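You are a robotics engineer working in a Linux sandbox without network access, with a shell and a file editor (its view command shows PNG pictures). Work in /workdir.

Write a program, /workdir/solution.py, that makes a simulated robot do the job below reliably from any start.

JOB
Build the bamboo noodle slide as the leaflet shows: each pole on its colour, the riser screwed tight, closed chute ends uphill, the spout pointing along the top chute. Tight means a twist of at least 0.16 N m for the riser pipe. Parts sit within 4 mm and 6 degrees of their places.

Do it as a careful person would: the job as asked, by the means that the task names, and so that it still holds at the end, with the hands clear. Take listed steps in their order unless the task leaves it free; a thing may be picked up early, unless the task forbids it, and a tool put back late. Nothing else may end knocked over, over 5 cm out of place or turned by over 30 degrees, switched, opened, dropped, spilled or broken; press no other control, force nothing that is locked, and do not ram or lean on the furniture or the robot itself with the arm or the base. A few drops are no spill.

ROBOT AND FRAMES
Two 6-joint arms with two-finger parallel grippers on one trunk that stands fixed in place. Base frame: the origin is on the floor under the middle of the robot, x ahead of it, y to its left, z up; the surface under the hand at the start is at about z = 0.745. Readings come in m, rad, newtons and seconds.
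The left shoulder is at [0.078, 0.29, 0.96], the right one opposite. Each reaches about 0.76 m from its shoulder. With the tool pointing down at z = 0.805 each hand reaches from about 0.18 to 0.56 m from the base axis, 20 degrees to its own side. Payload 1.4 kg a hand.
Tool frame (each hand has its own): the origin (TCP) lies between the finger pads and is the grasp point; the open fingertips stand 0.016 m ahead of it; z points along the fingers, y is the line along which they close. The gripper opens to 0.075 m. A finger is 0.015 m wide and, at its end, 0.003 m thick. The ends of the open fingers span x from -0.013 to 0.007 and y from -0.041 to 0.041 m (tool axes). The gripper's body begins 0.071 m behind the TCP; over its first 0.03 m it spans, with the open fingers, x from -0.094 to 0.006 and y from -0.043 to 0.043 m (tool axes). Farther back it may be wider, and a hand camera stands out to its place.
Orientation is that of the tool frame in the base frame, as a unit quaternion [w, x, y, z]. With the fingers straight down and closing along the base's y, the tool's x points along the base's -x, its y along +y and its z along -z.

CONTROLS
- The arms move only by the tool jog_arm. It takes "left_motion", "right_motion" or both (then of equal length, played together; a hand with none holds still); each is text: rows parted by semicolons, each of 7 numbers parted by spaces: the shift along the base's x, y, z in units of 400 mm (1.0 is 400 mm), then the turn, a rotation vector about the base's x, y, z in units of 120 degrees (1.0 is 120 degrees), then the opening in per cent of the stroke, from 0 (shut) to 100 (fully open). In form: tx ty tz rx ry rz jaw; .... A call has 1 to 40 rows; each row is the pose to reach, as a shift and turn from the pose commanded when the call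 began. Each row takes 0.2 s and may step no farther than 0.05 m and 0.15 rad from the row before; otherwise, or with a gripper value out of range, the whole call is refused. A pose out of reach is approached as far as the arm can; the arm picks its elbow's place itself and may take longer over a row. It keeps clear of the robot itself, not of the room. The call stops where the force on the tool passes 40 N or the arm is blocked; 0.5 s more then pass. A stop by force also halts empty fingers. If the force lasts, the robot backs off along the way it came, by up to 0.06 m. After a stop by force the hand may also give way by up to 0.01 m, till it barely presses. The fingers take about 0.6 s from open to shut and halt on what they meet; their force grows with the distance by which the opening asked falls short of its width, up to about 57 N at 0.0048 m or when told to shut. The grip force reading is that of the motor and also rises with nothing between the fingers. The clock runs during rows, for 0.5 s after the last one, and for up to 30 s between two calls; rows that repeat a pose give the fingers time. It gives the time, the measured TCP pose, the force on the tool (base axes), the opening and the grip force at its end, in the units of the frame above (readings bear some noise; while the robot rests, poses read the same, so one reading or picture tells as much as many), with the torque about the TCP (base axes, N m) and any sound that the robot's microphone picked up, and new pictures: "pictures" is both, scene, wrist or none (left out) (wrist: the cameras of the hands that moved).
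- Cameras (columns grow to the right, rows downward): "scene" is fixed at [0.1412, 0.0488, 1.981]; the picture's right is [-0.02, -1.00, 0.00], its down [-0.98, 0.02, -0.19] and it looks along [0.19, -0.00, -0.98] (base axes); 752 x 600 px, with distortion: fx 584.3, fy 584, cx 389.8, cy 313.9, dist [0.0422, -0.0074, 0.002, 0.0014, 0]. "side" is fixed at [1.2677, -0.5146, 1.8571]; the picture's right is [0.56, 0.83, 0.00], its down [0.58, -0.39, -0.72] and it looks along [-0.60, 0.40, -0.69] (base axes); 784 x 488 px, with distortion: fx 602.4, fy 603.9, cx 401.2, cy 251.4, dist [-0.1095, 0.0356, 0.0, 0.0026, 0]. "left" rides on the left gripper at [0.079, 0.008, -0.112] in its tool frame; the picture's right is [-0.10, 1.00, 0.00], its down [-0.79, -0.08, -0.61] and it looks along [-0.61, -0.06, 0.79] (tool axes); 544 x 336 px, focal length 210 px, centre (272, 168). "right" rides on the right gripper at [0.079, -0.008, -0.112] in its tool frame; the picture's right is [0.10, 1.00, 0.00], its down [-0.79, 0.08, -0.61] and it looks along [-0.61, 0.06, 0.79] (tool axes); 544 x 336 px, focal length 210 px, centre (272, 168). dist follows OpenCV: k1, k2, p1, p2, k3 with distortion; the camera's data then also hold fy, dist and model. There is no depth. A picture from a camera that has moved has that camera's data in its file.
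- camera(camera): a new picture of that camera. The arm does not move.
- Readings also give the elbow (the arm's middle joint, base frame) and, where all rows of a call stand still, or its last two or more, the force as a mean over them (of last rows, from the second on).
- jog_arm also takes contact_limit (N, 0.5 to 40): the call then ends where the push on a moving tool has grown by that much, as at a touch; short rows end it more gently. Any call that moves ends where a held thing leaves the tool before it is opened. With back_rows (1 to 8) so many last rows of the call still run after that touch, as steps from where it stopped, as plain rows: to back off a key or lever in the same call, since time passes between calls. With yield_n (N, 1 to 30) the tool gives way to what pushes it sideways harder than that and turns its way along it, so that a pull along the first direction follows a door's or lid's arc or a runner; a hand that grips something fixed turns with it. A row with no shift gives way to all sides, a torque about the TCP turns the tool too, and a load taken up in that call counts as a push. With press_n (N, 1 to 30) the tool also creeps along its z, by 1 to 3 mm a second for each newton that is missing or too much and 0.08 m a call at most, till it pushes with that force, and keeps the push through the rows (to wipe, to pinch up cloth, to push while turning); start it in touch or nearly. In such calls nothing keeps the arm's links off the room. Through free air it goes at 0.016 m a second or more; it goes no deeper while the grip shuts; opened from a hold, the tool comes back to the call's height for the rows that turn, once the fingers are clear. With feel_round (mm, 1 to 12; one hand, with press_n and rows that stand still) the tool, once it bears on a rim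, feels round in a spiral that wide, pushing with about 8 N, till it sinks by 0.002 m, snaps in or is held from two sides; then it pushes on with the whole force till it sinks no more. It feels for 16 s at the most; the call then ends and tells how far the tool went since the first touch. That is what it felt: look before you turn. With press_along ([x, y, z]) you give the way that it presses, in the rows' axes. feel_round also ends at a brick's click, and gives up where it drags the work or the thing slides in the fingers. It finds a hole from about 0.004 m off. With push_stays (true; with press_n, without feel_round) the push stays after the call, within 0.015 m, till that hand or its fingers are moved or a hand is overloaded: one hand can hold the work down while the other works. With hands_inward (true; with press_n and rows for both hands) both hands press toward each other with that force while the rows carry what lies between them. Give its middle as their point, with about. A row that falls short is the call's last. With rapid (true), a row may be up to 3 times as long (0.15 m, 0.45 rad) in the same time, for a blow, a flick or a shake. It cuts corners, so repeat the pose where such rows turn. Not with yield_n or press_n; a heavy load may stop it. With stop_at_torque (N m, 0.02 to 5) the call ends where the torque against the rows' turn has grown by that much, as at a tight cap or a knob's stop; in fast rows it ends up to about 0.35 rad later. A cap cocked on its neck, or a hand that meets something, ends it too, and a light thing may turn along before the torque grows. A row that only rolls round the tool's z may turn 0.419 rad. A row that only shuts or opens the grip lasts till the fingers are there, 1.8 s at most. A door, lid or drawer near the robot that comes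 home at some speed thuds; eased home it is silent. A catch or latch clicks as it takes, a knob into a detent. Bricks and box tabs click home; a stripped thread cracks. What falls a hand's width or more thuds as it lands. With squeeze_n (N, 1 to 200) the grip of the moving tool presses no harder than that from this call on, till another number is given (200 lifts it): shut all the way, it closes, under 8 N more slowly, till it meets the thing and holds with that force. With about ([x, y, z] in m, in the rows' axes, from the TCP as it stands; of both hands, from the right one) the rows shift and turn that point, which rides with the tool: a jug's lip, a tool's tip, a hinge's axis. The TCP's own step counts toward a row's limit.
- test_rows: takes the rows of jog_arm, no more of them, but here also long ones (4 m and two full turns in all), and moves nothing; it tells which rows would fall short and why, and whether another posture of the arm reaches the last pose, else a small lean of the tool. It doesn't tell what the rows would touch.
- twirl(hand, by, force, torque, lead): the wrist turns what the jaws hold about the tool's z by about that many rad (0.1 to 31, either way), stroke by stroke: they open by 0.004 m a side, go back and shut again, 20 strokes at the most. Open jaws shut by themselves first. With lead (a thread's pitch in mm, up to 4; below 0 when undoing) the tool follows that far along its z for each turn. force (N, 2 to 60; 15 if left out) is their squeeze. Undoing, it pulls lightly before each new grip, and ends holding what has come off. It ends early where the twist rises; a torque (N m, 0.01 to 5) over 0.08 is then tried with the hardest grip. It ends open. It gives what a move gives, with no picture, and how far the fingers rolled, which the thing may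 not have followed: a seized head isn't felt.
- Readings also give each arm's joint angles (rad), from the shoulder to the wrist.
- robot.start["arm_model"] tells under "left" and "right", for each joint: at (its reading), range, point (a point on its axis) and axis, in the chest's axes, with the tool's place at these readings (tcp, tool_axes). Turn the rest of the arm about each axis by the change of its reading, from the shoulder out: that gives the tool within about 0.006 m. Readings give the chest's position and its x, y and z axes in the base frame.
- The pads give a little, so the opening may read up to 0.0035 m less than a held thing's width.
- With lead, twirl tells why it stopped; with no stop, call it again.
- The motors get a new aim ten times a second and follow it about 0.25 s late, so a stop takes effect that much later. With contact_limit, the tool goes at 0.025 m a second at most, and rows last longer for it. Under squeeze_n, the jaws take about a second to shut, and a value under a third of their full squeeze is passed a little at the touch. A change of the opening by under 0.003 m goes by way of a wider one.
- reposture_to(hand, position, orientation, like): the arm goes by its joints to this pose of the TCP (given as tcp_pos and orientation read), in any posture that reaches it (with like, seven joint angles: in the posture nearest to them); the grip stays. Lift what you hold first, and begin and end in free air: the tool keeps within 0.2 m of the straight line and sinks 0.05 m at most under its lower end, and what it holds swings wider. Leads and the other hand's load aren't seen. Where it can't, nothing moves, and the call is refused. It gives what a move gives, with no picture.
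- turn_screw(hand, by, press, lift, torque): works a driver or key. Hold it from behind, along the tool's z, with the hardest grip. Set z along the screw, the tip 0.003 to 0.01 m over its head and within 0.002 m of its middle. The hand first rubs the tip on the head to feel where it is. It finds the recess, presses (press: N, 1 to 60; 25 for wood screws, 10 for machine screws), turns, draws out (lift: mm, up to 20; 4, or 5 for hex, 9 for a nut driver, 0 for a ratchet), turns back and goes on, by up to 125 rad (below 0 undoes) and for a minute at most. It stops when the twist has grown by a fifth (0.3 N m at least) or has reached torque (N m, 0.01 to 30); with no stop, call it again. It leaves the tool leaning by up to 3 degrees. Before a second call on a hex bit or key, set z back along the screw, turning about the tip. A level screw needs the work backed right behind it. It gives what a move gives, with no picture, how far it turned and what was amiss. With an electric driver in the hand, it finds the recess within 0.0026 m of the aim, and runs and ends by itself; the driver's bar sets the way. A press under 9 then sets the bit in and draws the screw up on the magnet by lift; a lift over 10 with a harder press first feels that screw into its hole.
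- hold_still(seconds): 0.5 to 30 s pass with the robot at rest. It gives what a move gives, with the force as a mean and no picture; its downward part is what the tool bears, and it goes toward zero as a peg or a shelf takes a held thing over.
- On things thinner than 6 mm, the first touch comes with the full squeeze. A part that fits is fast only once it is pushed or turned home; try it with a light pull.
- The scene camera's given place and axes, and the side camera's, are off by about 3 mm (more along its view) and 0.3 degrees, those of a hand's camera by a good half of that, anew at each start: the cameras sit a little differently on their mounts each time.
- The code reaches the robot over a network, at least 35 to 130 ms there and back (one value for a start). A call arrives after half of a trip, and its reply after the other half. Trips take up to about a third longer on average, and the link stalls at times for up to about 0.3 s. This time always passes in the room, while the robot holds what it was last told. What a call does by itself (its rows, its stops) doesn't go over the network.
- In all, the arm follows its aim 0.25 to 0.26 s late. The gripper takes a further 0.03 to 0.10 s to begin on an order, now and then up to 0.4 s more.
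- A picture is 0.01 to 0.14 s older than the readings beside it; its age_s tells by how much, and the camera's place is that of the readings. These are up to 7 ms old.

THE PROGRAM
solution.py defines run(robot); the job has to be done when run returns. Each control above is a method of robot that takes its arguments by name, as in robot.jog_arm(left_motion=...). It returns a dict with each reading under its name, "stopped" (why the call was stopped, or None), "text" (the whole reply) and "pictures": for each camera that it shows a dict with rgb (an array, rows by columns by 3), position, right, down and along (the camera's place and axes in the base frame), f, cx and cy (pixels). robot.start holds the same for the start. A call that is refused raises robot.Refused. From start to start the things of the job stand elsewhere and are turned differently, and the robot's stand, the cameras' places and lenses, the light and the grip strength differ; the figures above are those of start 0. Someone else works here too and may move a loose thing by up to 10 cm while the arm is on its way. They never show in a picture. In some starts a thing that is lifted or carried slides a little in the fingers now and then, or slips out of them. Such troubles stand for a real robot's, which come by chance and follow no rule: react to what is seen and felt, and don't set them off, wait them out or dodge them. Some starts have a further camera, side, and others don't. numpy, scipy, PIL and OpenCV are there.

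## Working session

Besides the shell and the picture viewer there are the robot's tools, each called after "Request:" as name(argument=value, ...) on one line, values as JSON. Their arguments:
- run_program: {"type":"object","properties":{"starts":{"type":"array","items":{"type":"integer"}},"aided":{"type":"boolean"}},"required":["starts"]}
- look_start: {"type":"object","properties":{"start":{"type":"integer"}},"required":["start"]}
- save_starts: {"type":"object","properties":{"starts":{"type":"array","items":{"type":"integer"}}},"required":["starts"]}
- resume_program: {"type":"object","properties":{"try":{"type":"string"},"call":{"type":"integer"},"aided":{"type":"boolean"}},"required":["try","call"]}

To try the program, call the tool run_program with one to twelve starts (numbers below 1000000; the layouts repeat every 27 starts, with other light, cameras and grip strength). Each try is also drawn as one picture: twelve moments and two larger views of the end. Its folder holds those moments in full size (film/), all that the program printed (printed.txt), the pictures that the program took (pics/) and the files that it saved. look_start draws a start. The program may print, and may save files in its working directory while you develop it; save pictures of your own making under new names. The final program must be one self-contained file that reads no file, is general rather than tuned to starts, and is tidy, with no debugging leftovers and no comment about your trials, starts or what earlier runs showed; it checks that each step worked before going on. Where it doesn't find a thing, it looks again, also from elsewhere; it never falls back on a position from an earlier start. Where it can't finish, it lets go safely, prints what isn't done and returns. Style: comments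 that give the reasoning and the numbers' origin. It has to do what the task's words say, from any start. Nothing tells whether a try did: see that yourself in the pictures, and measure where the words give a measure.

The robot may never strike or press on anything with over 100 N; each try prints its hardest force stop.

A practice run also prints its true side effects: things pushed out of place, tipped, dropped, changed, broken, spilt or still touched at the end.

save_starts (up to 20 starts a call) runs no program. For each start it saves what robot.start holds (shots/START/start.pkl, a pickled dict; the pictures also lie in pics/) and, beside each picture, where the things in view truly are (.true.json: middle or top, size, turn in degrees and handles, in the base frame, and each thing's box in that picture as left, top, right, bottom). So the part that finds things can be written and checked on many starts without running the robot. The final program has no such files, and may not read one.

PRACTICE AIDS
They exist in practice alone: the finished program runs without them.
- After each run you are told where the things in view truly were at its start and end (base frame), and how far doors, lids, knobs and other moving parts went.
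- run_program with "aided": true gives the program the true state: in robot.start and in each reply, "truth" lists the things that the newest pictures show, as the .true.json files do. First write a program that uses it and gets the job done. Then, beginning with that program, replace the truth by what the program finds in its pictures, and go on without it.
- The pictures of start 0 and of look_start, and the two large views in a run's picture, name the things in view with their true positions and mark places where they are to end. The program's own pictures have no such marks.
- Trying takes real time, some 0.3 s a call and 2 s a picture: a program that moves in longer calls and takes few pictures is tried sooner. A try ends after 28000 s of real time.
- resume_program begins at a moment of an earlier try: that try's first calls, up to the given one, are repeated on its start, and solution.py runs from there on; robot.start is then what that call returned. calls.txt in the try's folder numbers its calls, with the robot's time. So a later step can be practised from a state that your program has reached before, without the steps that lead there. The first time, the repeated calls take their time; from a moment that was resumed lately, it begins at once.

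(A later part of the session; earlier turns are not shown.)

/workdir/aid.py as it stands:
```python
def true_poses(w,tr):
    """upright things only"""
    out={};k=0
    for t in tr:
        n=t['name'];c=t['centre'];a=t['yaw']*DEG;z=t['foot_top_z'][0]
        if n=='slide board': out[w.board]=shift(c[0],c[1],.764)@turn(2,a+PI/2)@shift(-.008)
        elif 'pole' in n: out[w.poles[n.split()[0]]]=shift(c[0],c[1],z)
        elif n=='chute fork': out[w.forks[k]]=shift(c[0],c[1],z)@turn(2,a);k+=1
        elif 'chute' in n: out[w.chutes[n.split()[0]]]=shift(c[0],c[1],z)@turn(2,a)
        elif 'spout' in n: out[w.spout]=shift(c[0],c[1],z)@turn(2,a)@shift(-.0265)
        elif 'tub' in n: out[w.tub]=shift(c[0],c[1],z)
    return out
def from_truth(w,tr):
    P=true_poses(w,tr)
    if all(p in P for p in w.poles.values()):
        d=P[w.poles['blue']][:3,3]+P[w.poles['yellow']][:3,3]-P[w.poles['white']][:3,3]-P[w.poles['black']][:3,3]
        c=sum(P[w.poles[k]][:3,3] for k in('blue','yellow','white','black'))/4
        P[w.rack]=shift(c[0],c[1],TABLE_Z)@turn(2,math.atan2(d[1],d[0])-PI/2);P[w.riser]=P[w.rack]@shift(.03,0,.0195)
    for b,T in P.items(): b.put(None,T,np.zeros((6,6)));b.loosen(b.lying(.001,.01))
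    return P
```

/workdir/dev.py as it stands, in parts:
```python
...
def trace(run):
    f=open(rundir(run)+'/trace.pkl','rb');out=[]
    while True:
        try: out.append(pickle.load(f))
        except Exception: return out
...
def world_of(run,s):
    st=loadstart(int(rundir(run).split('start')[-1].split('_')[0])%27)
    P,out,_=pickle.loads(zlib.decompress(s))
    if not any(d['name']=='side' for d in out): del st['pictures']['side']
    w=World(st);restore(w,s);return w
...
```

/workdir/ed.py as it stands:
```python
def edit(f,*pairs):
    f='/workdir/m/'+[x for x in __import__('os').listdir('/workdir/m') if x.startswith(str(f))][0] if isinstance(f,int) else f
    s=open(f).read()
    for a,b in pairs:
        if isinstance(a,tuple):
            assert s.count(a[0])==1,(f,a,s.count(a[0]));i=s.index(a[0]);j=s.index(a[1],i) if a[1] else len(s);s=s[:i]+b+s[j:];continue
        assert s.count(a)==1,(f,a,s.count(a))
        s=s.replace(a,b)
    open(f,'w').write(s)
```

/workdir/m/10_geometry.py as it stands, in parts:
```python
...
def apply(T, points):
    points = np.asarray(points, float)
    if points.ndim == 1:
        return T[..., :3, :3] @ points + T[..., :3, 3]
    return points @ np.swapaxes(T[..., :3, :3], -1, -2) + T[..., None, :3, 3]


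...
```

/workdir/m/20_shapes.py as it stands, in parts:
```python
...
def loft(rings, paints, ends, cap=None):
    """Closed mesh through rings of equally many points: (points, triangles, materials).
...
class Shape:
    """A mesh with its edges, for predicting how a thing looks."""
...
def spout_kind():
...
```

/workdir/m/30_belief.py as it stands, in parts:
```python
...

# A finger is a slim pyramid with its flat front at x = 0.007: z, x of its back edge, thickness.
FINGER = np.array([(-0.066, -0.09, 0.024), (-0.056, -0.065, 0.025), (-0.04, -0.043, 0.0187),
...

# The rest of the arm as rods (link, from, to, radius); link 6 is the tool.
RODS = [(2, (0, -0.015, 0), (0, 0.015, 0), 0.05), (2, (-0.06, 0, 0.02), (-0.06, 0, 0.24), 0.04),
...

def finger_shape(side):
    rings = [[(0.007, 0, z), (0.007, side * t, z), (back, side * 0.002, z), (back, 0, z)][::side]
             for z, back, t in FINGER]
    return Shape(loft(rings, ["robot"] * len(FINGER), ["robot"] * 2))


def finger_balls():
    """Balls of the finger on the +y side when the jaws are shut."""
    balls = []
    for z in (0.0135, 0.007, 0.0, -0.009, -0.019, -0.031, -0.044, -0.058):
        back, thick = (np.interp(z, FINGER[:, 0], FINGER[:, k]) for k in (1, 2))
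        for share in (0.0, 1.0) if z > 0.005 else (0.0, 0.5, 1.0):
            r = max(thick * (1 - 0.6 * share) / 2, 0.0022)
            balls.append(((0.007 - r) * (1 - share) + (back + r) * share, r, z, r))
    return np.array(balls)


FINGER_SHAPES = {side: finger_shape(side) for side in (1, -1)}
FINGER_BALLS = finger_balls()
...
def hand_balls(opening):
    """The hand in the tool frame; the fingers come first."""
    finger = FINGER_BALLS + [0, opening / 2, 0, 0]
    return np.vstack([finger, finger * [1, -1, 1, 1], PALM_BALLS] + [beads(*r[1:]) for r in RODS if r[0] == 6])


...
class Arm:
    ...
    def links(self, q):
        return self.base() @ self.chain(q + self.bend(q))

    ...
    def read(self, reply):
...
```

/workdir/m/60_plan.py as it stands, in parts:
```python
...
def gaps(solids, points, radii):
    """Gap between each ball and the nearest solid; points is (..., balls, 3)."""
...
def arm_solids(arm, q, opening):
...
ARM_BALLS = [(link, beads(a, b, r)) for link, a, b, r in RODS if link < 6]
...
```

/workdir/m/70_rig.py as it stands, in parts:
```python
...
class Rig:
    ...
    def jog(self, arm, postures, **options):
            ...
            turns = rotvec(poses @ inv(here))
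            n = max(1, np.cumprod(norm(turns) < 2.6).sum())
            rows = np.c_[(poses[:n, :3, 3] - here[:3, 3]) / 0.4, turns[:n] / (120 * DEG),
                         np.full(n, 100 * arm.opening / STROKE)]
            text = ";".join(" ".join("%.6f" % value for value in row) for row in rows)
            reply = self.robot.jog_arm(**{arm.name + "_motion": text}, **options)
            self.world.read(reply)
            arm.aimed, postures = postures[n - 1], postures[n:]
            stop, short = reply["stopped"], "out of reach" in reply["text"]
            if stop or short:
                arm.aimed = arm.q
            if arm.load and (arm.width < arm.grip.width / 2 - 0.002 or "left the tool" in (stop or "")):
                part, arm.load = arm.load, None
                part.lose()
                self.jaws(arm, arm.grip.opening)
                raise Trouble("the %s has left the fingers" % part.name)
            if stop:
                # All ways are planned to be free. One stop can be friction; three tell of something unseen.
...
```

```bash
cd /workdir; cat m/75_hands.py m/85_build.py m/90_run.py
```

```text
# ---------------------------------------------------------------------------------------- handling

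def over(site, hold, height):
    """The tool's pose that brings its load to this height over the site."""
    return shift(z=height) @ site.pose() @ hold.copy @ inv(hold.arm.load.T)


class Hands(Lookout):
    """Takes parts and puts them down."""

    def check_load(self, arm, *others):
        """Looks how the part lies in the fingers now; it can slide along the pads at any time."""
        part = arm.load
        slack = part.own(spread(0.009, 0.001, 0.009, 0.06, 0.15, 0.03), arm.pose())
        part.loosen(slack / 64)
        views = self.look(arm.name, *others)
        say('load', part.name, untwist(part.T @ arm.grip.T), tally(part, views), arm.width)
        return tally(part, views)[1] < 60 or self.confirm(part, views, slack)

    def reach_for(self, part, hold):
        """Brings the open fingers round the part. Gives the pose that the tool should have there."""
        arm, grip, planned = hold.arm, hold.grip, part.pose()

        def tool():
            return part.pose() @ hold.copy @ grip.T

        arm.opening = grip.opening
        self.travel(arm, arm.solve(shift(*hold.way_in) @ tool())[0])
        part.loosen(part.lying(0.0015, 0.015))
        views = self.look(arm.name)
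        say('pregrasp', part.name, tally(part, views), untwist(inv(planned) @ part.pose()))
        if not self.confirm(part, views, part.lying(0.012, 0.2)):
            self.relocate(part, views)
            raise Trouble("the %s is not where it was" % part.name)
        if norm(apply(part.pose(), part.kind.shape.points) - apply(planned, part.kind.shape.points)).max() > 0.012:
            raise Trouble("the %s has moved" % part.name)
        # It comes in by stages, each of which makes up for the lag of the one before.
        self.step(arm, shift(*0.55 * hold.way_in) @ tool())
        hits, count = tally(part, self.look(arm.name))
        if count > 20 and hits < 0.3 * count:
            self.retreat(arm, hold.way_in)
            self.relocate(part, self.look(arm.name))
            raise Trouble("the %s has been moved away" % part.name)
        self.step(arm, shift(*0.15 * hold.way_in) @ tool())
        self.settle(arm, tool(), 0.0015)
        say('at', untwist(inv(tool()) @ arm.pose()), arm.force)
        if math.dist(arm.pose()[:3, 3], tool()[:3, 3]) > 0.005:
            self.retreat(arm, hold.way_in)
            raise Trouble("the hand does not get to the %s" % part.name)
        return tool()

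    def shove(self, body, hold, way):
        """Slides a thing along the bench and lets go of it there."""
        arm, grip = hold.arm, hold.grip
        self.reach_for(body, hold)
        # The tub has 3 mm of headroom under the shelf. Held fast, it would tilt with the hand and wedge.
        self.jaws(arm, grip.width + 0.005 if body is self.world.tub else 0.0, squeeze_n=200)
        start, push, gone = arm.pose(), 0.0, 0.0
        try:
            # The push grows only as long as the thing does not follow.
            while gone < norm(way) - 0.003 and push < 22:
                q = arm.solve(shift(*unit(way) * min(gone + 0.008, norm(way))) @ start)[0]
                self.ease(arm, q + arm.give(q, push * unit(way)))
                before, gone = gone, (arm.pose() - start)[:3, 3] @ unit(way)
                say(' shove', push, gone, (arm.pose() - start)[:3, 3] * 1e3, rotvec(arm.pose() @ inv(start)) / DEG, arm.force)
                push += 1.5 * (gone < before + 0.002)
        finally:
            self.ease(arm, arm.q)
            self.jaws(arm, grip.opening)
            body.lay(shift(*(arm.pose() - start)[:2, 3]) @ body.pose(), 0.003, 0.02)
            self.retreat(arm, hold.way_in)
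        views = self.look(arm.name, *self.fixed)
        say('SHOVED', body.name, tally(body, views), body.T[:3, 3], heading(body.T))
        if not self.confirm(body, views, body.lying(0.01, 0.06)):
            self.relocate(body, views)

    def take(self, part, hold):
        arm, grip, lies = hold.arm, hold.grip, self.reach_for(part, hold)
        self.jaws(arm, 0.0, squeeze_n=200)
        say('shut', arm.width, grip.width, arm.force)
        # The pads give by up to 3.5 mm.
        if not -0.005 < arm.width - grip.width < 0.003:
            self.jaws(arm, grip.opening)
            self.retreat(arm, hold.way_in)
            part.loosen(part.lying(0.005, 0.1))
            self.examine(part)
            raise Trouble("the %s does not lie well in the fingers" % part.name)
        # Shutting centres the part and squares it to the pads; along the pads it stays as it was.
        off = untwist(inv(arm.pose()) @ lies) * [1, 0, 1, 0, 1, 0]
        part.put(arm, arm.pose() @ twist(off) @ inv(grip.T), np.zeros((6, 6)))
        part.loosen(part.own(spread(0.0012, 0.0004, 0.0012, 0.03, 0.035, 0.04), arm.pose()))
        arm.load, arm.grip, part.site = part, grip, None
        # The loaded arm sags by a centimetre.
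        self.retreat(arm, (RISE + 0.012) * UP)
        self.check_load(arm)

    def watch(self, arm, part, site, extra):
        """Brings this arm's camera to where it best tells how the part stands to its site."""
        world = self.world
        bodies = [part, site.support]
        target = apply(site.pose(), (0, 0, site.depth))
        q = np.vstack([viewpoints(world, arm, target, near, far, 0.03, extra, bodies) for near, far in ((0.13, 0.3), (0.3, 0.5))])[:14]
        A = site.doubt(part) * np.array([1, 1, 0.5, 0.03, 0.03, 0.03 * bool(part.kind.period)])[:, None]
        left = np.array([world.foresee(arm, posture, bodies, A) for posture in q])
        say('watch', len(q), np.sqrt(np.sort(left)[:1]), np.sqrt(np.trace(A @ world.belief.P @ A.T)))
        return self.travel_to_any(arm, q[np.argsort(left)])

    def put(self, part, site, hold):
        arm, other = hold.arm, self.world.other(hold.arm)
        q, reached = arm.solve(over(site, hold, RISE), 0.01)
        if not reached:
            raise Trouble("the %s lies otherwise in the hand than planned" % part.name)
        self.travel(arm, q)
        eyes = [arm.name]
        if site.support is None:
            self.check_load(arm)
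            self.step(arm, over(site, hold, 0.008))
            self.glide(arm, over(site, hold, -0.003), 0.005)
        else:
            site.support.loosen(site.support.wobble())
            self.check_load(arm, *self.fixed)
            self.check_board(self.views)
            self.step(arm, over(site, hold, site.depth + 0.013))
            T = over(site, hold, 0)
            later = [s for q in arm.solve(np.array([T, shift(*hold.way_in) @ T]))[0] for s in arm_solids(arm, q, hold.grip.opening)]
            eyes += [other.name] * self.watch(other, part, site, later)
            self.insert(site, hold, eyes)
        self.release(arm, site, hold.way_in, eyes)

    def hover(self, site, hold, eyes):
        """Brings the held part to 2 mm over the mouth of its site."""
        arm, part = hold.arm, hold.arm.load
        if not self.check_load(arm, *eyes[1:]):
            raise Trouble("it cannot be seen how the %s lies in the hand" % part.name)
        self.step(arm, over(site, hold, site.depth + 0.008))
        self.look(*eyes)
        # Steps that all lead down keep each joint on one side of its friction.
        for height in (0.0045, 0.002, 0.002, 0.002):
            self.step(arm, over(site, hold, site.depth + height))
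            say(' step', site.miss(part)[:3, 3] * 1e3)
            if height < 0.003 and norm(site.miss(part)[:2, 3]) < 0.001:
                break
        A = site.doubt(part)  #dev
        say('hover', site.miss(part)[:2, 2] / DEG, np.sqrt(np.diag(A @ self.world.belief.P @ A.T))[:3] * 1e3)

    def seats(self, site, hold, eyes):
        """Tells whether the hovering part goes home. Pegs and pins find their holes from 2 mm off."""
        arm, part = hold.arm, hold.arm.load
        # What only lies in its place is let go right here. Pressed down, it would slide with the soft arm.
        if site.depth == 0:
            arm.aimed = arm.q
            return site.miss(part)[2, 3] < 0.006
        self.glide(arm, over(site, hold, site.depth - 0.011), 0.004)
        say(' first', site.miss(part)[:3, 3] * 1e3, arm.force)
        for _ in range(2):
            # Where friction holds back one joint of several, the part drifts aside and touches nothing.
            if site.miss(part)[2, 3] > site.depth - 0.003 and arm.force[2] < 2.5:
                self.step(arm, over(site, hold, site.depth - 0.005))
                say(' again', site.miss(part)[:3, 3] * 1e3, arm.force)
        entered = site.miss(part)[2, 3] < site.depth - 0.003
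        if site.threaded or not entered:
            return entered
        self.glide(arm, over(site, hold, -0.006), 0.005)
        self.check_load(arm, *eyes[1:])
        say(' down', site.miss(part)[:3, 3] * 1e3, arm.force)
        return site.miss(part)[2, 3] < site.depth / 3

    def insert(self, site, hold, eyes):
        arm, part, target = hold.arm, hold.arm.load, site
        for attempt in range(6):
            self.hover(target, hold, eyes)
            if self.seats(target, hold, eyes):
                return
            # A miss that repeats itself lies in the belief. The aim then goes round the site, 1.2 mm off.
            if attempt < 2:
                aside = math.atan2(*-site.miss(part)[1::-1, 3])
            if attempt and site.depth:
                target = copy.copy(site)
                target.local = site.local @ shift(*0.0012 * turn(2, aside + 2.4 * (attempt - 1))[:2, 0])
            self.glide(arm, over(site, hold, site.depth + 0.013))
            site.support.loosen(site.support.wobble())
        raise Trouble("the %s does not go in" % part.name)

    def release(self, arm, site, way_out, eyes):
        part = arm.load
        # The command goes back to where the hand is, or the hand would jump as it opens.
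        self.ease(arm, arm.q)
        at, arm.load = part.kind.like(part.pose(), site.pose()), None
        self.jaws(arm, arm.grip.opening)
        if site.support:
            part.put(site.support, at, spread([0.002] * 3, 0.02, 0.02, 0.05))
            part.site, slack = site, spread([0.006] * 3, 0.06, 0.06, 0.15)
            site.tries, site.tight, site.passed = site.tries + 1, False, False
        else:
            part.lay(levelled(at, site.pose(), part.kind.shape.middle), 0.002, 0.03)
            slack = part.lying(0.008, 0.2)
        self.retreat(arm, way_out)
        views = self.look(*eyes)
        found = self.confirm(part, views, slack)
        m = site.miss(part)  #dev
        say('RESULT', part.name, 'site' if site.support else 'station', m[:3, 3] * 1e3, rotvec(m) / DEG, tally(part, views), found)
        if not found:
            self.relocate(part, views)
            raise Trouble("the %s did not stay where it was put" % part.name)

    def let_go(self, arm):
        """The last resort: lowers the load straight down till it rests on something, and opens."""
        height = apply(arm.load.pose(), arm.load.kind.shape.points)[:, 2].min() - TABLE_Z
        with suppress(Trouble):
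            self.glide(arm, shift(z=-height) @ arm.pose(), contact_limit=12)
        if arm.load:
            part, arm.load = arm.load, None
            part.put(None, part.pose(), part.lying(0.01, 0.1))
            self.jaws(arm, arm.grip.opening)
        self.retreat(arm, -BACK_OFF * arm.pose()[:3, 2])
# ---------------------------------------------------------------------------------------- building

class Builder(Hands):
    """Works through the leaflet, and after each step looks what is left to do."""

    def __init__(self, robot):
        super().__init__(robot)
        self.steps = leaflet_steps(self.world)
        self.world.steps = self.steps  #dev
        self.rng = np.random.default_rng(0)
        # A fit or a plan that degenerates raises a ValueError; that is a setback like any other.
        self.mishaps = Trouble, robot.Refused, ValueError
        self.goal, self.buried, self.setbacks, self.fumbles = None, None, 0, 0
        self.shoves, self.preparing = 3, 8     # moves still allowed for the board and for staging the spout

    def open_sites(self):
        """What is left of the first step that is not done."""
        for step in self.steps:
            for site, parts in step:
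                for part in parts:
                    if site.passed and part.site is site and not site.fits(part):
                        self.examine(part)
                site.passed = any(site.fits(part) for part in parts)
            todo = [(site, parts) for site, parts in step if not site.passed]
            if todo:
                return todo
        return []

    def audit(self):
        """A last close look at the parts that only lie in their places and may have been nudged since."""
        world = self.world
        for fork in world.forks:
            fork.loosen(spread(0, 0, 0, 0, 0, 0.02))
        for part in (world.strainer, *world.chutes.values(), world.spout):
            if part.site:
                part.loosen(spread(0.0015, 0.0015, 0.0005, 0.01, 0.01, 0.002 / part.kind.shape.radius))
                self.examine(part)
                say('audit', part.name, part.site and part.site.miss(part)[:3, 3] * 1e3)
        self.overview()

    def choose(self, todo):
        """The next transfer, and the site that it serves."""
        world, whim = self.world, 0.4 * min(self.setbacks, 4)
        for site, parts in todo:
            free = [p for p in parts if p.site is site] or [p for p in parts if p.site is None]
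            if all(p.T is None for p in free):
                self.hunt(free[0])
            if free[0] in world.chutes.values():
                self.check_chutes()
            free = [p for p in free if p.T is not None]
            for regrip in (False, True):
                moves = [m for p in free for m in [next_move(world, p, site, self.rng, whim, regrip=regrip)] if m]
                best = min(moves, key=lambda move: move.cost, default=None)
                if best and (best.cost < REGRIP or regrip):
                    return best, site
        # It may lie otherwise than believed. If a second look does not help, it is hemmed in.
        if free and self.setbacks % 2:
            self.buried = free[self.rng.integers(len(free))]
        else:
            for part in [p for p in free if p.site is None][:2]:
                self.relocate(part, [])
        raise Trouble("no hand can bring the %s to its place" % parts[0].name)

    def unbury(self):
        """A move that helps to get at the part that is hemmed in, and where that move ends; or None."""
        move = self.buried and self.buried.T is not None and dig_out(self.world, self.buried, self.rng)
        if not move or move.part is self.buried:
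            self.buried = None
        return (move, move.site) if move else None

    def prepare(self):
        """A move of the spout to where it can be taken from at the end, and that place; or None.

        The finished slide stands between the arms, so a part has to change sides before it is built."""
        world, (site, (spout,)) = self.world, self.steps[-1][0]
        if spout.T is None or self.preparing == 0:
            return None
        self.preparing -= 1
        offers, upright = all_offers(world, spout, self.rng), spout.kind.rests[:1]
        busy = [s._replace(pad=0.02) for b in world.known([spout]) for s in placed(b.kind.solids, b.pose())]
        spots = list(islice(stations(world, spout, upright, self.rng, busy), 300))
        with as_built(self.steps[:-1]):
            final = holds(world, spout, site, offers)
            # By then there will be more room in which to change the grip once more.
            later = [up for spot in islice(stations(world, spout, upright, self.rng), 300) for up in holds(world, spout, spot, final)]
            for up in sorted(later, key=lambda up: up.cost)[:1]:
                final += [offer._replace(cost=offer.cost + REGRIP + up.cost) for offer in offers if offer.arm is up.arm]
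            ups = [(up.cost, spot) for spot in spots for up in holds(world, spout, spot, final)[:1]]
            for here in holds(world, spout, Site(None, spout.pose()), final)[:1]:
                ups = [(cost, spot) for cost, spot in ups if cost + REGRIP < here.cost]
                self.preparing *= bool(ups)
        ups.sort(key=lambda up: up[0])
        ways = [(2 * cost + move.cost, move, spot) for k, (cost, spot) in enumerate(ups[:40])
                for move in [next_move(world, spout, spot, self.rng, regrip=k < 2)] if move]
        return min(ways, key=lambda way: way[0])[1:] if ways else None

    def make_room(self):
        """Slides the board away from the robot if the strainer or the red pole's fork would meet the
        shelf. That takes 3 cm at most. Tells whether it did."""
        world, board = self.world, self.world.board
        x = apply(board.pose(), [(*TUB_SEAT, 0), (*PEGS["red"], 0)])[:, 0]
        room = min(x - [0.068, 0.036]) - SHELF[1][0]
        if room > 0.005 or self.shoves == 0:
            return False
        self.shoves -= 1
        for hold in holds(world, board, Site(None, board.pose()), all_offers(world, board, self.rng, 0.4 * self.setbacks))[:1]:
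            say('PLAN board', room, hold.arm.name, hold.cost, hold.grip.T[:3, 3], hold.grip.T[:3, 2])
            self.park(world.other(hold.arm))
            self.shove(board, hold, np.array([0.016 - room, 0, 0]))
        return True

    def advance(self):
        """Does one transfer. Tells whether there was anything left to do."""
        world = self.world
        if world.surveying:
            self.survey()
            mark(world, 'surveyed')
        part = next((arm.load for arm in world.arms if arm.load), None)
        if part is None:
            self.inspect()
            mark(world, 'cycle')
            todo = self.open_sites()
            if not todo:
                self.audit()
                return bool(self.open_sites())
            if self.make_room():
                return True
            if world.riser.site is todo[0][0]:
                Wrench(self, world.riser.site).screw()
                self.setbacks = 0
                return True
            move, self.goal = self.unbury() or self.prepare() or self.choose(todo)
            part, hold = move.part, move.hold.before
            say('PLAN', part.name, hold.arm.name, 'direct' if move.site is self.goal else move.site.local[:3, 3], '%.2f' % move.cost, hold.grip.T[:3, 3], hold.grip.T[:3, 2], hold.grip.width)
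            self.park(world.other(hold.arm))
            if hold.slide.any():
                self.shove(part, hold, hold.slide)
                return True
            self.take(part, hold)
            self.fumbles = 0
        else:
            self.check_board(self.look(*self.fixed))
        # The way on is planned afresh for the grip as it has turned out.
        move = next_move(world, part, self.goal, self.rng, direct=self.fumbles < 2)
        if move is None:
            raise Trouble("there is no place for the %s" % part.name)
        say('then', 'direct' if move.site is self.goal else move.site.local[:3, 3], '%.2f' % move.cost)
        self.fumbles += 1
        self.put(part, move.site, move.hold)
        if move.site.support:
            self.setbacks = 0
        return True

    def build(self):
        # Without mishaps some 25 transfers are needed.
        for _ in range(100):
            try:
                if self.setbacks > 11 or not self.advance():
                    return
            except self.mishaps as trouble:
                say('TROUBLE', trouble)
                note(traceback.format_exc() * (not isinstance(trouble, Trouble)))  #dev
                print(trouble)
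                if isinstance(trouble, Halt):
                    return
                self.setbacks += 1

    def finish(self):
        """Sets down what is still held, takes the hands away and tells what is not done."""
        for arm in self.world.arms:
            with suppress(*self.mishaps):
                move = arm.load and next_move(self.world, arm.load, self.goal, self.rng, direct=False)
                if move:
                    self.put(move.part, move.site, move.hold)
            with suppress(*self.mishaps):
                if arm.load:
                    self.let_go(arm)
                self.park(arm)
        left = [parts[0].name for step in self.steps for site, parts in step if not any(site.fits(p) for p in parts)]
        print("not in place: " + ", ".join(left) if left else "the slide is built")
def run(robot):
    builder = Builder(robot)
    builder.build()
    builder.finish()
```

```bash
cd /workdir; cat > e10.py <<'EOF'
exec(open('/workdir/ed.py').read())
edit(30,
(("# A finger is a slim pyramid","# The rest of the arm as rods"),
'''# A finger is a wedge with its flat front at x = 0.007: z, x of its back edge, thickness.
FINGER = np.array([(-0.068, -0.094, 0.024), (-0.054, -0.094, 0.0245), (-0.048, -0.073, 0.022), (-0.04, -0.057, 0.0187),
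                   (-0.022, -0.035, 0.0109), (-0.004, -0.02, 0.0052), (0.008, -0.0107, 0.0036), (0.0141, -0.0045, 0.0021)])

'''),
(("def finger_shape(side):","FINGER_SHAPES ="),
'''def finger_shape(side):
    """Behind the pad, the inner face falls away by 1 in 20."""
    rings = [[(0.007, side * inner, z), (0.007, side * t, z), (back, side * t, z), (back, side * inner, z)][::side]
             for (z, back, t), inner in zip(FINGER, np.maximum(-0.05 * FINGER[:, 0], 0))]
    return Shape(loft(rings, ["robot"] * len(FINGER), ["robot"] * 2))


def finger_balls():
    """Balls of the finger on the +y side when the jaws are shut."""
    balls = []
    for z in (0.0135, 0.007, 0.0, -0.009, -0.019, -0.03, -0.042, -0.056):
        back, thick = (np.interp(z, FINGER[:, 0], FINGER[:, k]) for k in (1, 2))
        r = max(thick / 2, 0.0022)
        balls += [(x, r, z, r) for x in np.linspace(0.007 - r, back + r, 2 + (z < 0.005) + (z < -0.025))]
    return np.array(balls)


'''))
edit(70,
('''            stop, short = reply["stopped"], "out of reach" in reply["text"]
''','''            short = "out of reach" in reply["text"] or "near the other arm" in reply["text"]
            stop = reply["stopped"]
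'''))
EOF
grep -n "near the other" -r runs/025_start80/*.txt | head -3 | cut -c1-400; grep -rh "out of reach" runs/02[0-5]*/*.txt | cut -c1-260 | sed 's/[0-9]\+/N/g' | sort | uniq -c | sort -rn | head; ls runs/025_start80
```

```text
runs/025_start80/log.txt:41:   [101] jog_arm {} stops so far: 1|stopped in row 6 (left hand): the arm was blocked (arm near the other arm); the commanded pose is now the measured one STOP: stopped in row 6 (left hand): the arm was blocked (arm near the other arm); the commanded pose is now the measured one
runs/025_start80/log.txt:42:[101 238s] TROUBLE the right arm was stopped: stopped in row 6 (left hand): the arm was blocked (arm near the other arm); the commanded pose is now the measured one
runs/025_start80/printed.txt:1:the right arm was stopped: stopped in row 6 (left hand): the arm was blocked (arm near the other arm); the commanded pose is now the measured one
      4    [N] jog_arm {} left hand out of reach, approached as far as the arm can: row N (row N: the arm would meet the other arm; short by N.N m and N.N rad)|stops so far: N, the hardest at N N  
      3    [N] jog_arm {} left hand out of reach, approached as far as the arm can: row N (row N: joint N at its end (N is at the shoulder); short by N.N m and N.N rad)  
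      2    [N] jog_arm {} right hand out of reach, approached as far as the arm can: row N (row N: the arm would meet the robot's body; short by N.N m and N.N rad)  
      2    [N] jog_arm {} left hand out of reach, approached as far as the arm can: row N (row N: the arm would meet the robot's body; short by N.N m and N.N rad)|stops so far: N  
      2    [N] jog_arm {} left hand out of reach, approached as far as the arm can: row N (row N: the arm would meet the robot's body; short by N.N m and N.N rad)  
      2    [N] jog_arm {} left hand out of reach, approached as far as the arm can: row N (row N: the arm would meet the other arm; short by N.N m and N.N rad)  
      2    [N] jog_arm {} left hand out of reach, approached as far as the arm can: row N (row N: the arm can't take that pose from this posture; short by N.N m and N.N rad)|stops so far: N, the hardest at N N  
      1    [N] jog_arm {} left hand out of reach, approached as far as the arm can: row N (row N: the arm would meet the robot's body; short by N.N m and N.N rad)|stops so far: N|stopped in row N (left hand): the arm was blocked (hand on something outside); the
      1    [N] jog_arm {} left hand out of reach, approached as far as the arm can: row N (row N: joint N at its end (N is at the shoulder); short by N.N m and N.N rad)|stops so far: N, the hardest at N N  
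calls.txt
film
film.png
log.txt
pics
printed.txt
solution.py
trace.pkl
```

```bash
cd /workdir; sed -n 30,50p runs/025_start80/log.txt | cut -c1-260; sed -n 96,106p runs/025_start80/calls.txt | cut -c1-200; grep -rl "near the other arm" runs/*/log.txt
```

```text
[81 207s] then direct -0.00
[85 214s] load riser [-0.0017  0.0001  0.0003 -0.0002 -0.0188  0.001 ] [124.8095 172.    ] 0.031
[86 216s] watch 14 [0.0009] 0.0021
[89 223s] load riser [-0.0017 -0.      0.0003 -0.0011  0.0025  0.0041] [199.3779 262.    ] 0.031
[93 227s]  step [-1.7885 -0.1676 15.9801]
[94 228s]  step [ 0.9635  1.8605 15.5892]
[95 229s]  step [ 0.3234 -0.4367 15.5842]
[95 229s] hover [-0.1558 -0.1318] [0.6944 0.9129 0.8877]
[96 232s]  first [ 1.0486  0.6142 10.0429] [-1.2  1.4  0.4]
[97 233s]  again [1.433  2.364  9.1276] [-1.4 -2.9 -1.1]
[98 234s]  again [1.1213 2.6613 8.9638] [-3.4 -4.2 -0.5]
   [101] jog_arm {} stops so far: 1|stopped in row 6 (left hand): the arm was blocked (arm near the other arm); the commanded pose is now the measured one STOP: stopped in row 6 (left hand): the arm was blocked (arm near the other arm); the commanded pose is n
[101 238s] TROUBLE the right arm was stopped: stopped in row 6 (left hand): the arm was blocked (arm near the other arm); the commanded pose is now the measured one

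   [102] jog_arm {} stops so far: 1  
   [103] jog_arm {} stops so far: 1  
   [104] jog_arm {} stops so far: 1  
[106 254s] inspect []
[106 254s] MARK cycle
[106 254s] sweep left 0.1987 59.9999 [ 60. -80.]
   [107] jog_arm {} stops so far: 1  
96 231.6 s jog_arm
97 232.7 s jog_arm
98 233.8 s jog_arm
99 234.8 s jog_arm
100 236.5 s jog_arm
101 238.2 s jog_arm
102 243.9 s jog_arm
103 252.7 s jog_arm
104 254.1 s jog_arm
105 254.3 s camera
106 254.7 s camera
runs/025_start80/log.txt
```

```bash
cd /workdir; cat dev.py | head -60; cat rec.py | head -60
```

```text
import glob,pickle,json,time,sys
for f in sorted(glob.glob('/workdir/m/[1-8]*.py')): exec(compile(open(f).read(),f,'exec'))
exec(open('/workdir/rec.py').read());exec(open('/workdir/aid.py').read())
def loadstart(s): return pickle.load(open(f'/workdir/shots/{s}/start.pkl','rb'))
def truth(s):
    T={}
    for f in glob.glob(f'/workdir/shots/{s}/pics/*.true.json'):
        for t in json.load(open(f))['things']: T[(t['name'],tuple(t['centre']))]=t
    return list(T.values())
def sheet(ims,cols,out='/workdir/v/m.png'):
    h=max(i.shape[0] for i in ims);w=max(i.shape[1] for i in ims);W=np.zeros((h*((len(ims)+cols-1)//cols),w*cols,3),np.uint8)
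    for k,i in enumerate(ims): W[k//cols*h:k//cols*h+i.shape[0],k%cols*w:k%cols*w+i.shape[1]]=i
    cv2.imwrite(out,W)

import functools
@functools.cache
def trace(run):
    f=open(rundir(run)+'/trace.pkl','rb');out=[]
    while True:
        try: out.append(pickle.load(f))
        except Exception: return out
def rundir(run): return sorted(glob.glob('/workdir/runs/'+run+'*'))[0]
_P={}
def pic(run,n,cam):
    if (run,cam) not in _P:
        calls=[e[1] for e in trace(run) if e[0]=='call' and e[2]=='camera' and e[3]['camera']==cam]
        fs=sorted(glob.glob('%s/pics/*_%s.png'%(rundir(run),cam)),key=lambda f:int(f.split('/')[-1].split('_')[0]))
        _P[run,cam]=dict(zip(calls,fs[len(fs)-len(calls):]))
    p=_P[run,cam][max(k for k in _P[run,cam] if k<=n)][:-4];d=json.load(open(p+'.json'));d['rgb']=cv2.imread(p+'.png')[:,:,::-1];return d
def world_of(run,s):
    st=loadstart(int(rundir(run).split('start')[-1].split('_')[0])%27)
    P,out,_=pickle.loads(zlib.decompress(s))
    if not any(d['name']=='side' for d in out): del st['pictures']['side']
    w=World(st);restore(w,s);return w
def view_of(w,run,e):
    v=View(pic(run,e[1],e[2]),w.cameras[e[2]]);v.robot=w.robot_shapes(v.camera);return v
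def layout(s):
    w=World(loadstart(s));restore(w,pickle.load(open('/workdir/worlds.pkl','rb'))[s]);w.surveying=False;B=w.board.T
    if w.leaflet.T is None or s==14: w.leaflet.put(None,shift(B[0,3]+.29,B[1,3],TABLE_Z),np.zeros((6,6)))
    if w.strainer.T is None: w.strainer.put(None,shift(B[0,3]+.24,B[1,3]+.3,TABLE_Z),np.zeros((6,6)))
    for a in w.arms: a.q=a.aimed=np.array([1.3*a.side,-.6,2.1,.9,0,0])
    return w
# ---- development recorder
import pickle,time,os,base64,zlib
np.set_printoptions(precision=4,suppress=True,linewidth=170,legacy='1.25')
import re
def snap(w):
    nodes=w.belief.nodes;ix=lambda n:None if n is None else nodes.index(n);out=[]
    for n in nodes:
        d={k:v for k,v in n.__dict__.items() if k not in('belief','kind','parent','load','camera','index','found','lens','site')}
        if d.get('grip') is not None: d['grip']=tuple(d['grip'])
        for k in('parent','load'):
            if hasattr(n,k): d['@'+k]=ix(getattr(n,k))
        if getattr(n,'site',None): d['#site']=(ix(n.site.support),n.site.local)
        out.append(d)
    return zlib.compress(pickle.dumps((w.belief.P.astype(np.float64),out,{k:v for k,v in w.__dict__.items() if isinstance(v,(bool,int,float,str))})),1)
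def restore(w,s):
    P,out,misc=pickle.loads(zlib.decompress(s));w.belief.P=P;nodes=w.belief.nodes;w.__dict__.update(misc)
    for n,d in zip(nodes,out):
        for k,v in d.items():
            if k[0]=='@': setattr(n,k[1:],None if v is None else nodes[v])
            elif k=='grip' and v is not None: n.grip=Grip(*v)
            elif k=='#site': n.site=min((s for st in getattr(w,'steps',None) or leaflet_steps(w) for s,_ in st if s.support is nodes[v[0]]),key=lambda s:np.abs(s.local-v[1]).sum())
            else: setattr(n,k,v)
def overlay(w,view,sc=2,text=''):
    im=cv2.resize((255*(view.rgb[:,:,::-1]/255)**.7).astype(np.uint8),None,fx=sc,fy=sc,interpolation=cv2.INTER_CUBIC)
    sh=w.scenery();rays=w.rays(view,sh)
    for i,(s,T) in enumerate(sh):
        t=Trace(rays,i,s,T)
        if t.count:
            t.scan(2);ok=(np.minimum(2.5*t.score,1)*np.exp(-(t.offset/1.3)**2)).max(1)>.4
            for u,o,tl in zip(t.uv,ok,t.telling): cv2.circle(im,tuple(int(v) for v in((u+.5)*sc-.5)*16),12,(255,255,0) if o else (255,0,255) if tl else (160,160,160),-1,cv2.LINE_AA,4)
    cv2.putText(im,text,(4,14),0,.5,(0,255,255),1)
    return im
class Spy:
    """counts calls and logs them"""
    def __init__(s,robot,n=0):
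        s._r=robot;s.n=n;s.start=robot.start;s.Refused=robot.Refused;s.t0=time.time();s.tr=0;s.f=open('trace.pkl','wb');s.rig=None;s.clock=0;s.pics=0
    def put(s,*a): pickle.dump(a,s.f);s.f.flush()
    def __getattr__(s,k):
        def f(**kw):
            t=time.time();r=getattr(s._r,k)(**kw);s.tr+=time.time()-t;s.n+=1;s.clock=r.get('clock',s.clock);s.pics+=len(r.get('pictures') or ())
            s.put('call',s.n,k,kw,{a:b for a,b in r.items() if a not in('pictures','scene','side','left','right')})
            if k!='camera':
                t=[l for l in r['text'].split('\n') if not l.startswith(('clock','left_','right_','left joints','right joints','chest','truth'))]
                if t or r['stopped']: note('   [%d]'%s.n,k,{a:b for a,b in kw.items() if 'motion' not in a},'|'.join(t)[:300],'STOP:' if r['stopped'] else '',r['stopped'] or '')
            return r
        return f
def spy_on(robot,n=0):
    global SPY
    SPY=Spy(robot,n);old=World.observe
    def observe(w,view):
        before=snap(w);v=old(w,view);SPY.put('look',SPY.n,view.camera.name,before,snap(w),{b.name+str(b.index.start):c for b,c in v.seen.items()});return v
    World.observe=observe
    return SPY
LOG=[]
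def note(*a):
    if not LOG: LOG.append(open('log.txt','w'))
    print(re.sub(r'(\d\.\d{4})\d+',r'\1',' '.join(map(str,a))),file=LOG[0],flush=True)
def say(*a): note('[%d %.0fs]'%(SPY.n,SPY.clock),*a)
def mark(w,tag): SPY.put('mark',SPY.n,tag,snap(w));say('MARK',tag)
def done(): say('real %.0f s, robot calls %.0f s, %d pics'%(time.time()-SPY.t0,SPY.tr,SPY.pics))
```

```bash
cd /workdir; cat > t.py <<'EOF'
exec(open('/workdir/dev.py').read())
for e in trace('025_start80'):
    if e[0]=='call' and 97<=e[1]<=104:
        r=e[4];print(e[1],[ (k,len(v.split(';'))) for k,v in e[3].items() if 'motion' in k],r['left_tcp_pos'],r['left_wrist_force'],r['left_joint angles'],'|',r['right_tcp_pos'],r['right_wrist_force'])
L=[e for e in trace('025_start80') if e[0]=='look' and e[1]<=101][-1]
w=world_of('025_start80',L[4])
for e in trace('025_start80'):
    if e[0]=='call' and 97<=e[1]<=102:
        w.read(e[4]);l,r=w.arms
        for a,b in ((l,r),(r,l)):
            fr=a.links(a.q);B=hand_balls(a.width);P=np.vstack([apply(fr[6],B[:,:3])]+[apply(fr[k],bb[:,:3]) for k,bb in ARM_BALLS]);R=np.r_[B[:,3],np.concatenate([bb[:,3] for k,bb in ARM_BALLS])]
            g=gaps(arm_solids(b,b.q,b.width),P,R);print(e[1],a.name,round(g.min(),4),g.argmin(),len(B),end=' ; ')
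        print()
EOF
python3 t.py
```

```text
97 [('right_motion', 2)] [0.4607, 0.3414, 0.8417] [-1.1, 0.3, 1.1] [-0.12, 0.977, 0.0, 0.981, 1.363, 1.569, 0.166] | [0.4352, 0.2339, 1.0311] [-1.4, -2.9, -1.1]
98 [('right_motion', 2)] [0.4607, 0.3414, 0.8417] [-0.8, 1.0, 0.6] [-0.12, 0.979, 0.0, 0.981, 1.363, 1.569, 0.166] | [0.4352, 0.2344, 1.031] [-3.4, -4.2, -0.5]
99 [('right_motion', 2)] [0.4607, 0.3414, 0.8417] [-1.9, 0.0, 0.8] [-0.12, 0.979, 0.0, 0.981, 1.363, 1.569, 0.166] | [0.4351, 0.2344, 1.0311] [-2.4, -4.5, -2.6]
100 [('right_motion', 2)] [0.4607, 0.3413, 0.8416] [-0.8, 0.6, 0.7] [-0.12, 0.979, 0.0, 0.981, 1.363, 1.569, 0.166] | [0.4351, 0.2345, 1.031] [-0.1, 0.1, -0.5]
101 [('right_motion', 14)] [0.4606, 0.3416, 0.8418] [-0.7, -0.3, 0.4] [-0.122, 0.977, 0.0, 0.981, 1.363, 1.569, 0.166] | [0.4274, 0.229, 1.0376] [-2.3, -3.2, -1.3]
102 [('left_motion', 25)] [0.1254, 0.5324, 1.0508] [1.2, -0.5, 0.5] [-1.3, -0.609, 0.0, 2.1, 0.894, 1.566, 0.003] | [0.4275, 0.229, 1.0379] [-2.0, -2.7, -0.3]
103 [('right_motion', 40)] [0.1253, 0.5322, 1.0506] [0.3, -0.3, 1.3] [-1.302, -0.609, 0.0, 2.101, 0.894, 1.566, 0.003] | [0.1898, -0.5509, 1.0729] [1.3, -1.9, 3.3]
104 [('right_motion', 4)] [0.1252, 0.5322, 1.0505] [1.5, 1.1, 0.5] [-1.302, -0.609, 0.0, 2.101, 0.894, 1.566, 0.003] | [0.1258, -0.5328, 1.0504] [1.1, -0.7, 1.1]
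97 left 0.04 0 84 ; 97 right 0.04 0 84 ; 
98 left 0.04 0 84 ; 98 right 0.04 0 84 ; 
99 left 0.04 0 84 ; 99 right 0.04 0 84 ; 
100 left 0.04 0 84 ; 100 right 0.04 0 84 ; 
101 left 0.04 0 84 ; 101 right 0.04 0 84 ; 
102 left 0.04 0 84 ; 102 right 0.04 0 84 ; 
```

```bash
cd /workdir; python3 - <<'EOF'
s=open('e10.py').read()
i=s.index('edit(70,')
s=s[:i]+'''edit(70,
(\'\'\'            stop, short = reply["stopped"], "out of reach" in reply["text"]
            if stop or short:
\'\'\',\'\'\'            stop, short = reply["stopped"] or "", "out of reach" in reply["text"]
            # The robot keeps its own distance between the arms; that is a limit of reach and no touch.
            if "near the other arm" in stop:
                stop, short = "", True
            if stop or short:
\'\'\'),('"left the tool" in (stop or "")','"left the tool" in stop'),
("        # The robot keeps its own distance from the other arm. Where it ends a call, the next way is wider.","        # Where the robot ends a call short, the next way gives the other arm a wider berth."))
'''
open('e10.py','w').write(s)
EOF
python3 e10.py && python3 - <<'EOF'
exec(open('/workdir/dev.py').read())
print(FINGER_BALLS, len(FINGER_BALLS)); print(len(spout_kind().grips))
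EOF
nproc; export OMP_NUM_THREADS=1; (python3 dry.py 0 1 2 3 4 5 6 7 > v/d1.txt 2>&1 &  python3 dry.py 8 9 10 11 12 13 14 15 > v/d2.txt 2>&1; wait); cat v/d1.txt v/d2.txt | cut -c1-250
```

```text
[[ 0.0048  0.0022  0.0135  0.0022]
 [-0.0029  0.0022  0.0135  0.0022]
 [ 0.0048  0.0022  0.007   0.0022]
 [-0.0093  0.0022  0.007   0.0022]
 [ 0.0047  0.0023  0.      0.0023]
 [-0.0049  0.0023  0.      0.0023]
 [-0.0146  0.0023  0.      0.0023]
 [ 0.0036  0.0034 -0.009   0.0034]
 [-0.0086  0.0034 -0.009   0.0034]
 [-0.0208  0.0034 -0.009   0.0034]
 [ 0.002   0.005  -0.019   0.005 ]
 [-0.0128  0.005  -0.019   0.005 ]
 [-0.0275  0.005  -0.019   0.005 ]
 [-0.0002  0.0072 -0.03    0.0072]
 [-0.0127  0.0072 -0.03    0.0072]
 [-0.0251  0.0072 -0.03    0.0072]
 [-0.0376  0.0072 -0.03    0.0072]
 [-0.0028  0.0098 -0.042   0.0098]
 [-0.0189  0.0098 -0.042   0.0098]
 [-0.0351  0.0098 -0.042   0.0098]
 [-0.0512  0.0098 -0.042   0.0098]
 [-0.0052  0.0122 -0.056   0.0122]
 [-0.0307  0.0122 -0.056   0.0122]
 [-0.0563  0.0122 -0.056   0.0122]
 [-0.0818  0.0122 -0.056   0.0122]] 25
376
2
0 54s cpu, 371 calls 1019 s sim 299 pics, 20 transfers left: [] []
1 81s cpu, 450 calls 1193 s sim 345 pics, 22 transfers left: [] ['[274 720s] TROUBLE the right arm finds no free way', '[274 720s] TROUBLE the right arm finds no free way']
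2 44s cpu, 423 calls 1123 s sim 327 pics, 21 transfers left: [] []
3 62s cpu, 386 calls 1043 s sim 306 pics, 21 transfers left: [] []
4 57s cpu, 386 calls 1025 s sim 306 pics, 21 transfers left: [] []
5 66s cpu, 410 calls 1083 s sim 320 pics, 20 transfers left: [] []
6 54s cpu, 412 calls 1109 s sim 320 pics, 22 transfers left: [] []
7 45s cpu, 373 calls 1007 s sim 299 pics, 20 transfers left: [] []
8 43s cpu, 360 calls 981 s sim 292 pics, 19 transfers left: [] []
9 52s cpu, 399 calls 1079 s sim 313 pics, 20 transfers left: [] []
10 52s cpu, 384 calls 1062 s sim 306 pics, 19 transfers left: [] []
11 60s cpu, 373 calls 991 s sim 299 pics, 20 transfers left: [] []
12 73s cpu, 386 calls 1037 s sim 306 pics, 21 transfers left: [] []
13 68s cpu, 423 calls 1149 s sim 327 pics, 21 transfers left: [] []
14 54s cpu, 385 calls 1065 s sim 306 pics, 20 transfers left: [] []
15 47s cpu, 386 calls 1037 s sim 306 pics, 21 transfers left: [] []
```

```bash
cd /workdir; export OMP_NUM_THREADS=1; (python3 dry.py 16 17 18 19 20 21 > v/d1.txt 2>&1 &  python3 dry.py 22 23 24 25 26 > v/d2.txt 2>&1; wait); cat v/d1.txt v/d2.txt | cut -c1-250; grep -n -B6 -A8 "TROUBLE" v/dry1.txt | grep -v "^.*\(step\|load\|hover\|first\|down\|watch\)" | cut -c1-200 | head -30
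```

```text
16 52s cpu, 400 calls 1057 s sim 313 pics, 21 transfers left: [] []
17 75s cpu, 412 calls 1096 s sim 320 pics, 23 transfers left: [] []
18 54s cpu, 375 calls 1030 s sim 299 pics, 19 transfers left: [] []
19 69s cpu, 399 calls 1057 s sim 313 pics, 22 transfers left: [] []
20 44s cpu, 358 calls 978 s sim 292 pics, 19 transfers left: [] []
21 50s cpu, 386 calls 1027 s sim 306 pics, 21 transfers left: [] []
22 55s cpu, 386 calls 1012 s sim 306 pics, 21 transfers left: [] []
23 79s cpu, 397 calls 1088 s sim 313 pics, 22 transfers left: [] []
24 34s cpu, 401 calls 1047 s sim 313 pics, 19 transfers left: [] []
25 69s cpu, 399 calls 1059 s sim 313 pics, 22 transfers left: [] []
26 52s cpu, 373 calls 991 s sim 299 pics, 20 transfers left: [] []
242-[268 707s] PLAN tub right direct 1.08 [-0.004  -0.063   0.0432] [ 0.2588  0.     -0.9659] 0.006
243-[269 712s] pregrasp tub [0 0] [0. 0. 0. 0. 0. 0.]
244-[272 716s] at [ 0.  0. -0. -0.  0.  0.] [-0.3  0.1 -0.4]
245-[273 717s] shut 0.006 0.006 [-0.3  0.1 -0.4]
247-[274 720s] then direct 0.87
248:[274 720s] TROUBLE the right arm finds no free way
249-
250-[274 720s] then direct 0.87
251:[274 720s] TROUBLE the right arm finds no free way
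252-
253-[274 720s] then [ 0.4979 -0.0567  0.745 ] 2.07
255-[280 734s] RESULT tub station [ 0.0003 -0.0003  0.    ] [ 0.  0. -0.] [0 0] True
256-[281 740s] inspect []
257-[281 740s] MARK cycle
258-[281 740s] PLAN tub left direct 0.97 [-0.0057  0.063   0.0419] [ 0.5    0.    -0.866] 0.006
259-[282 749s] pregrasp tub [0 0] [0. 0. 0. 0. 0. 0.]
```

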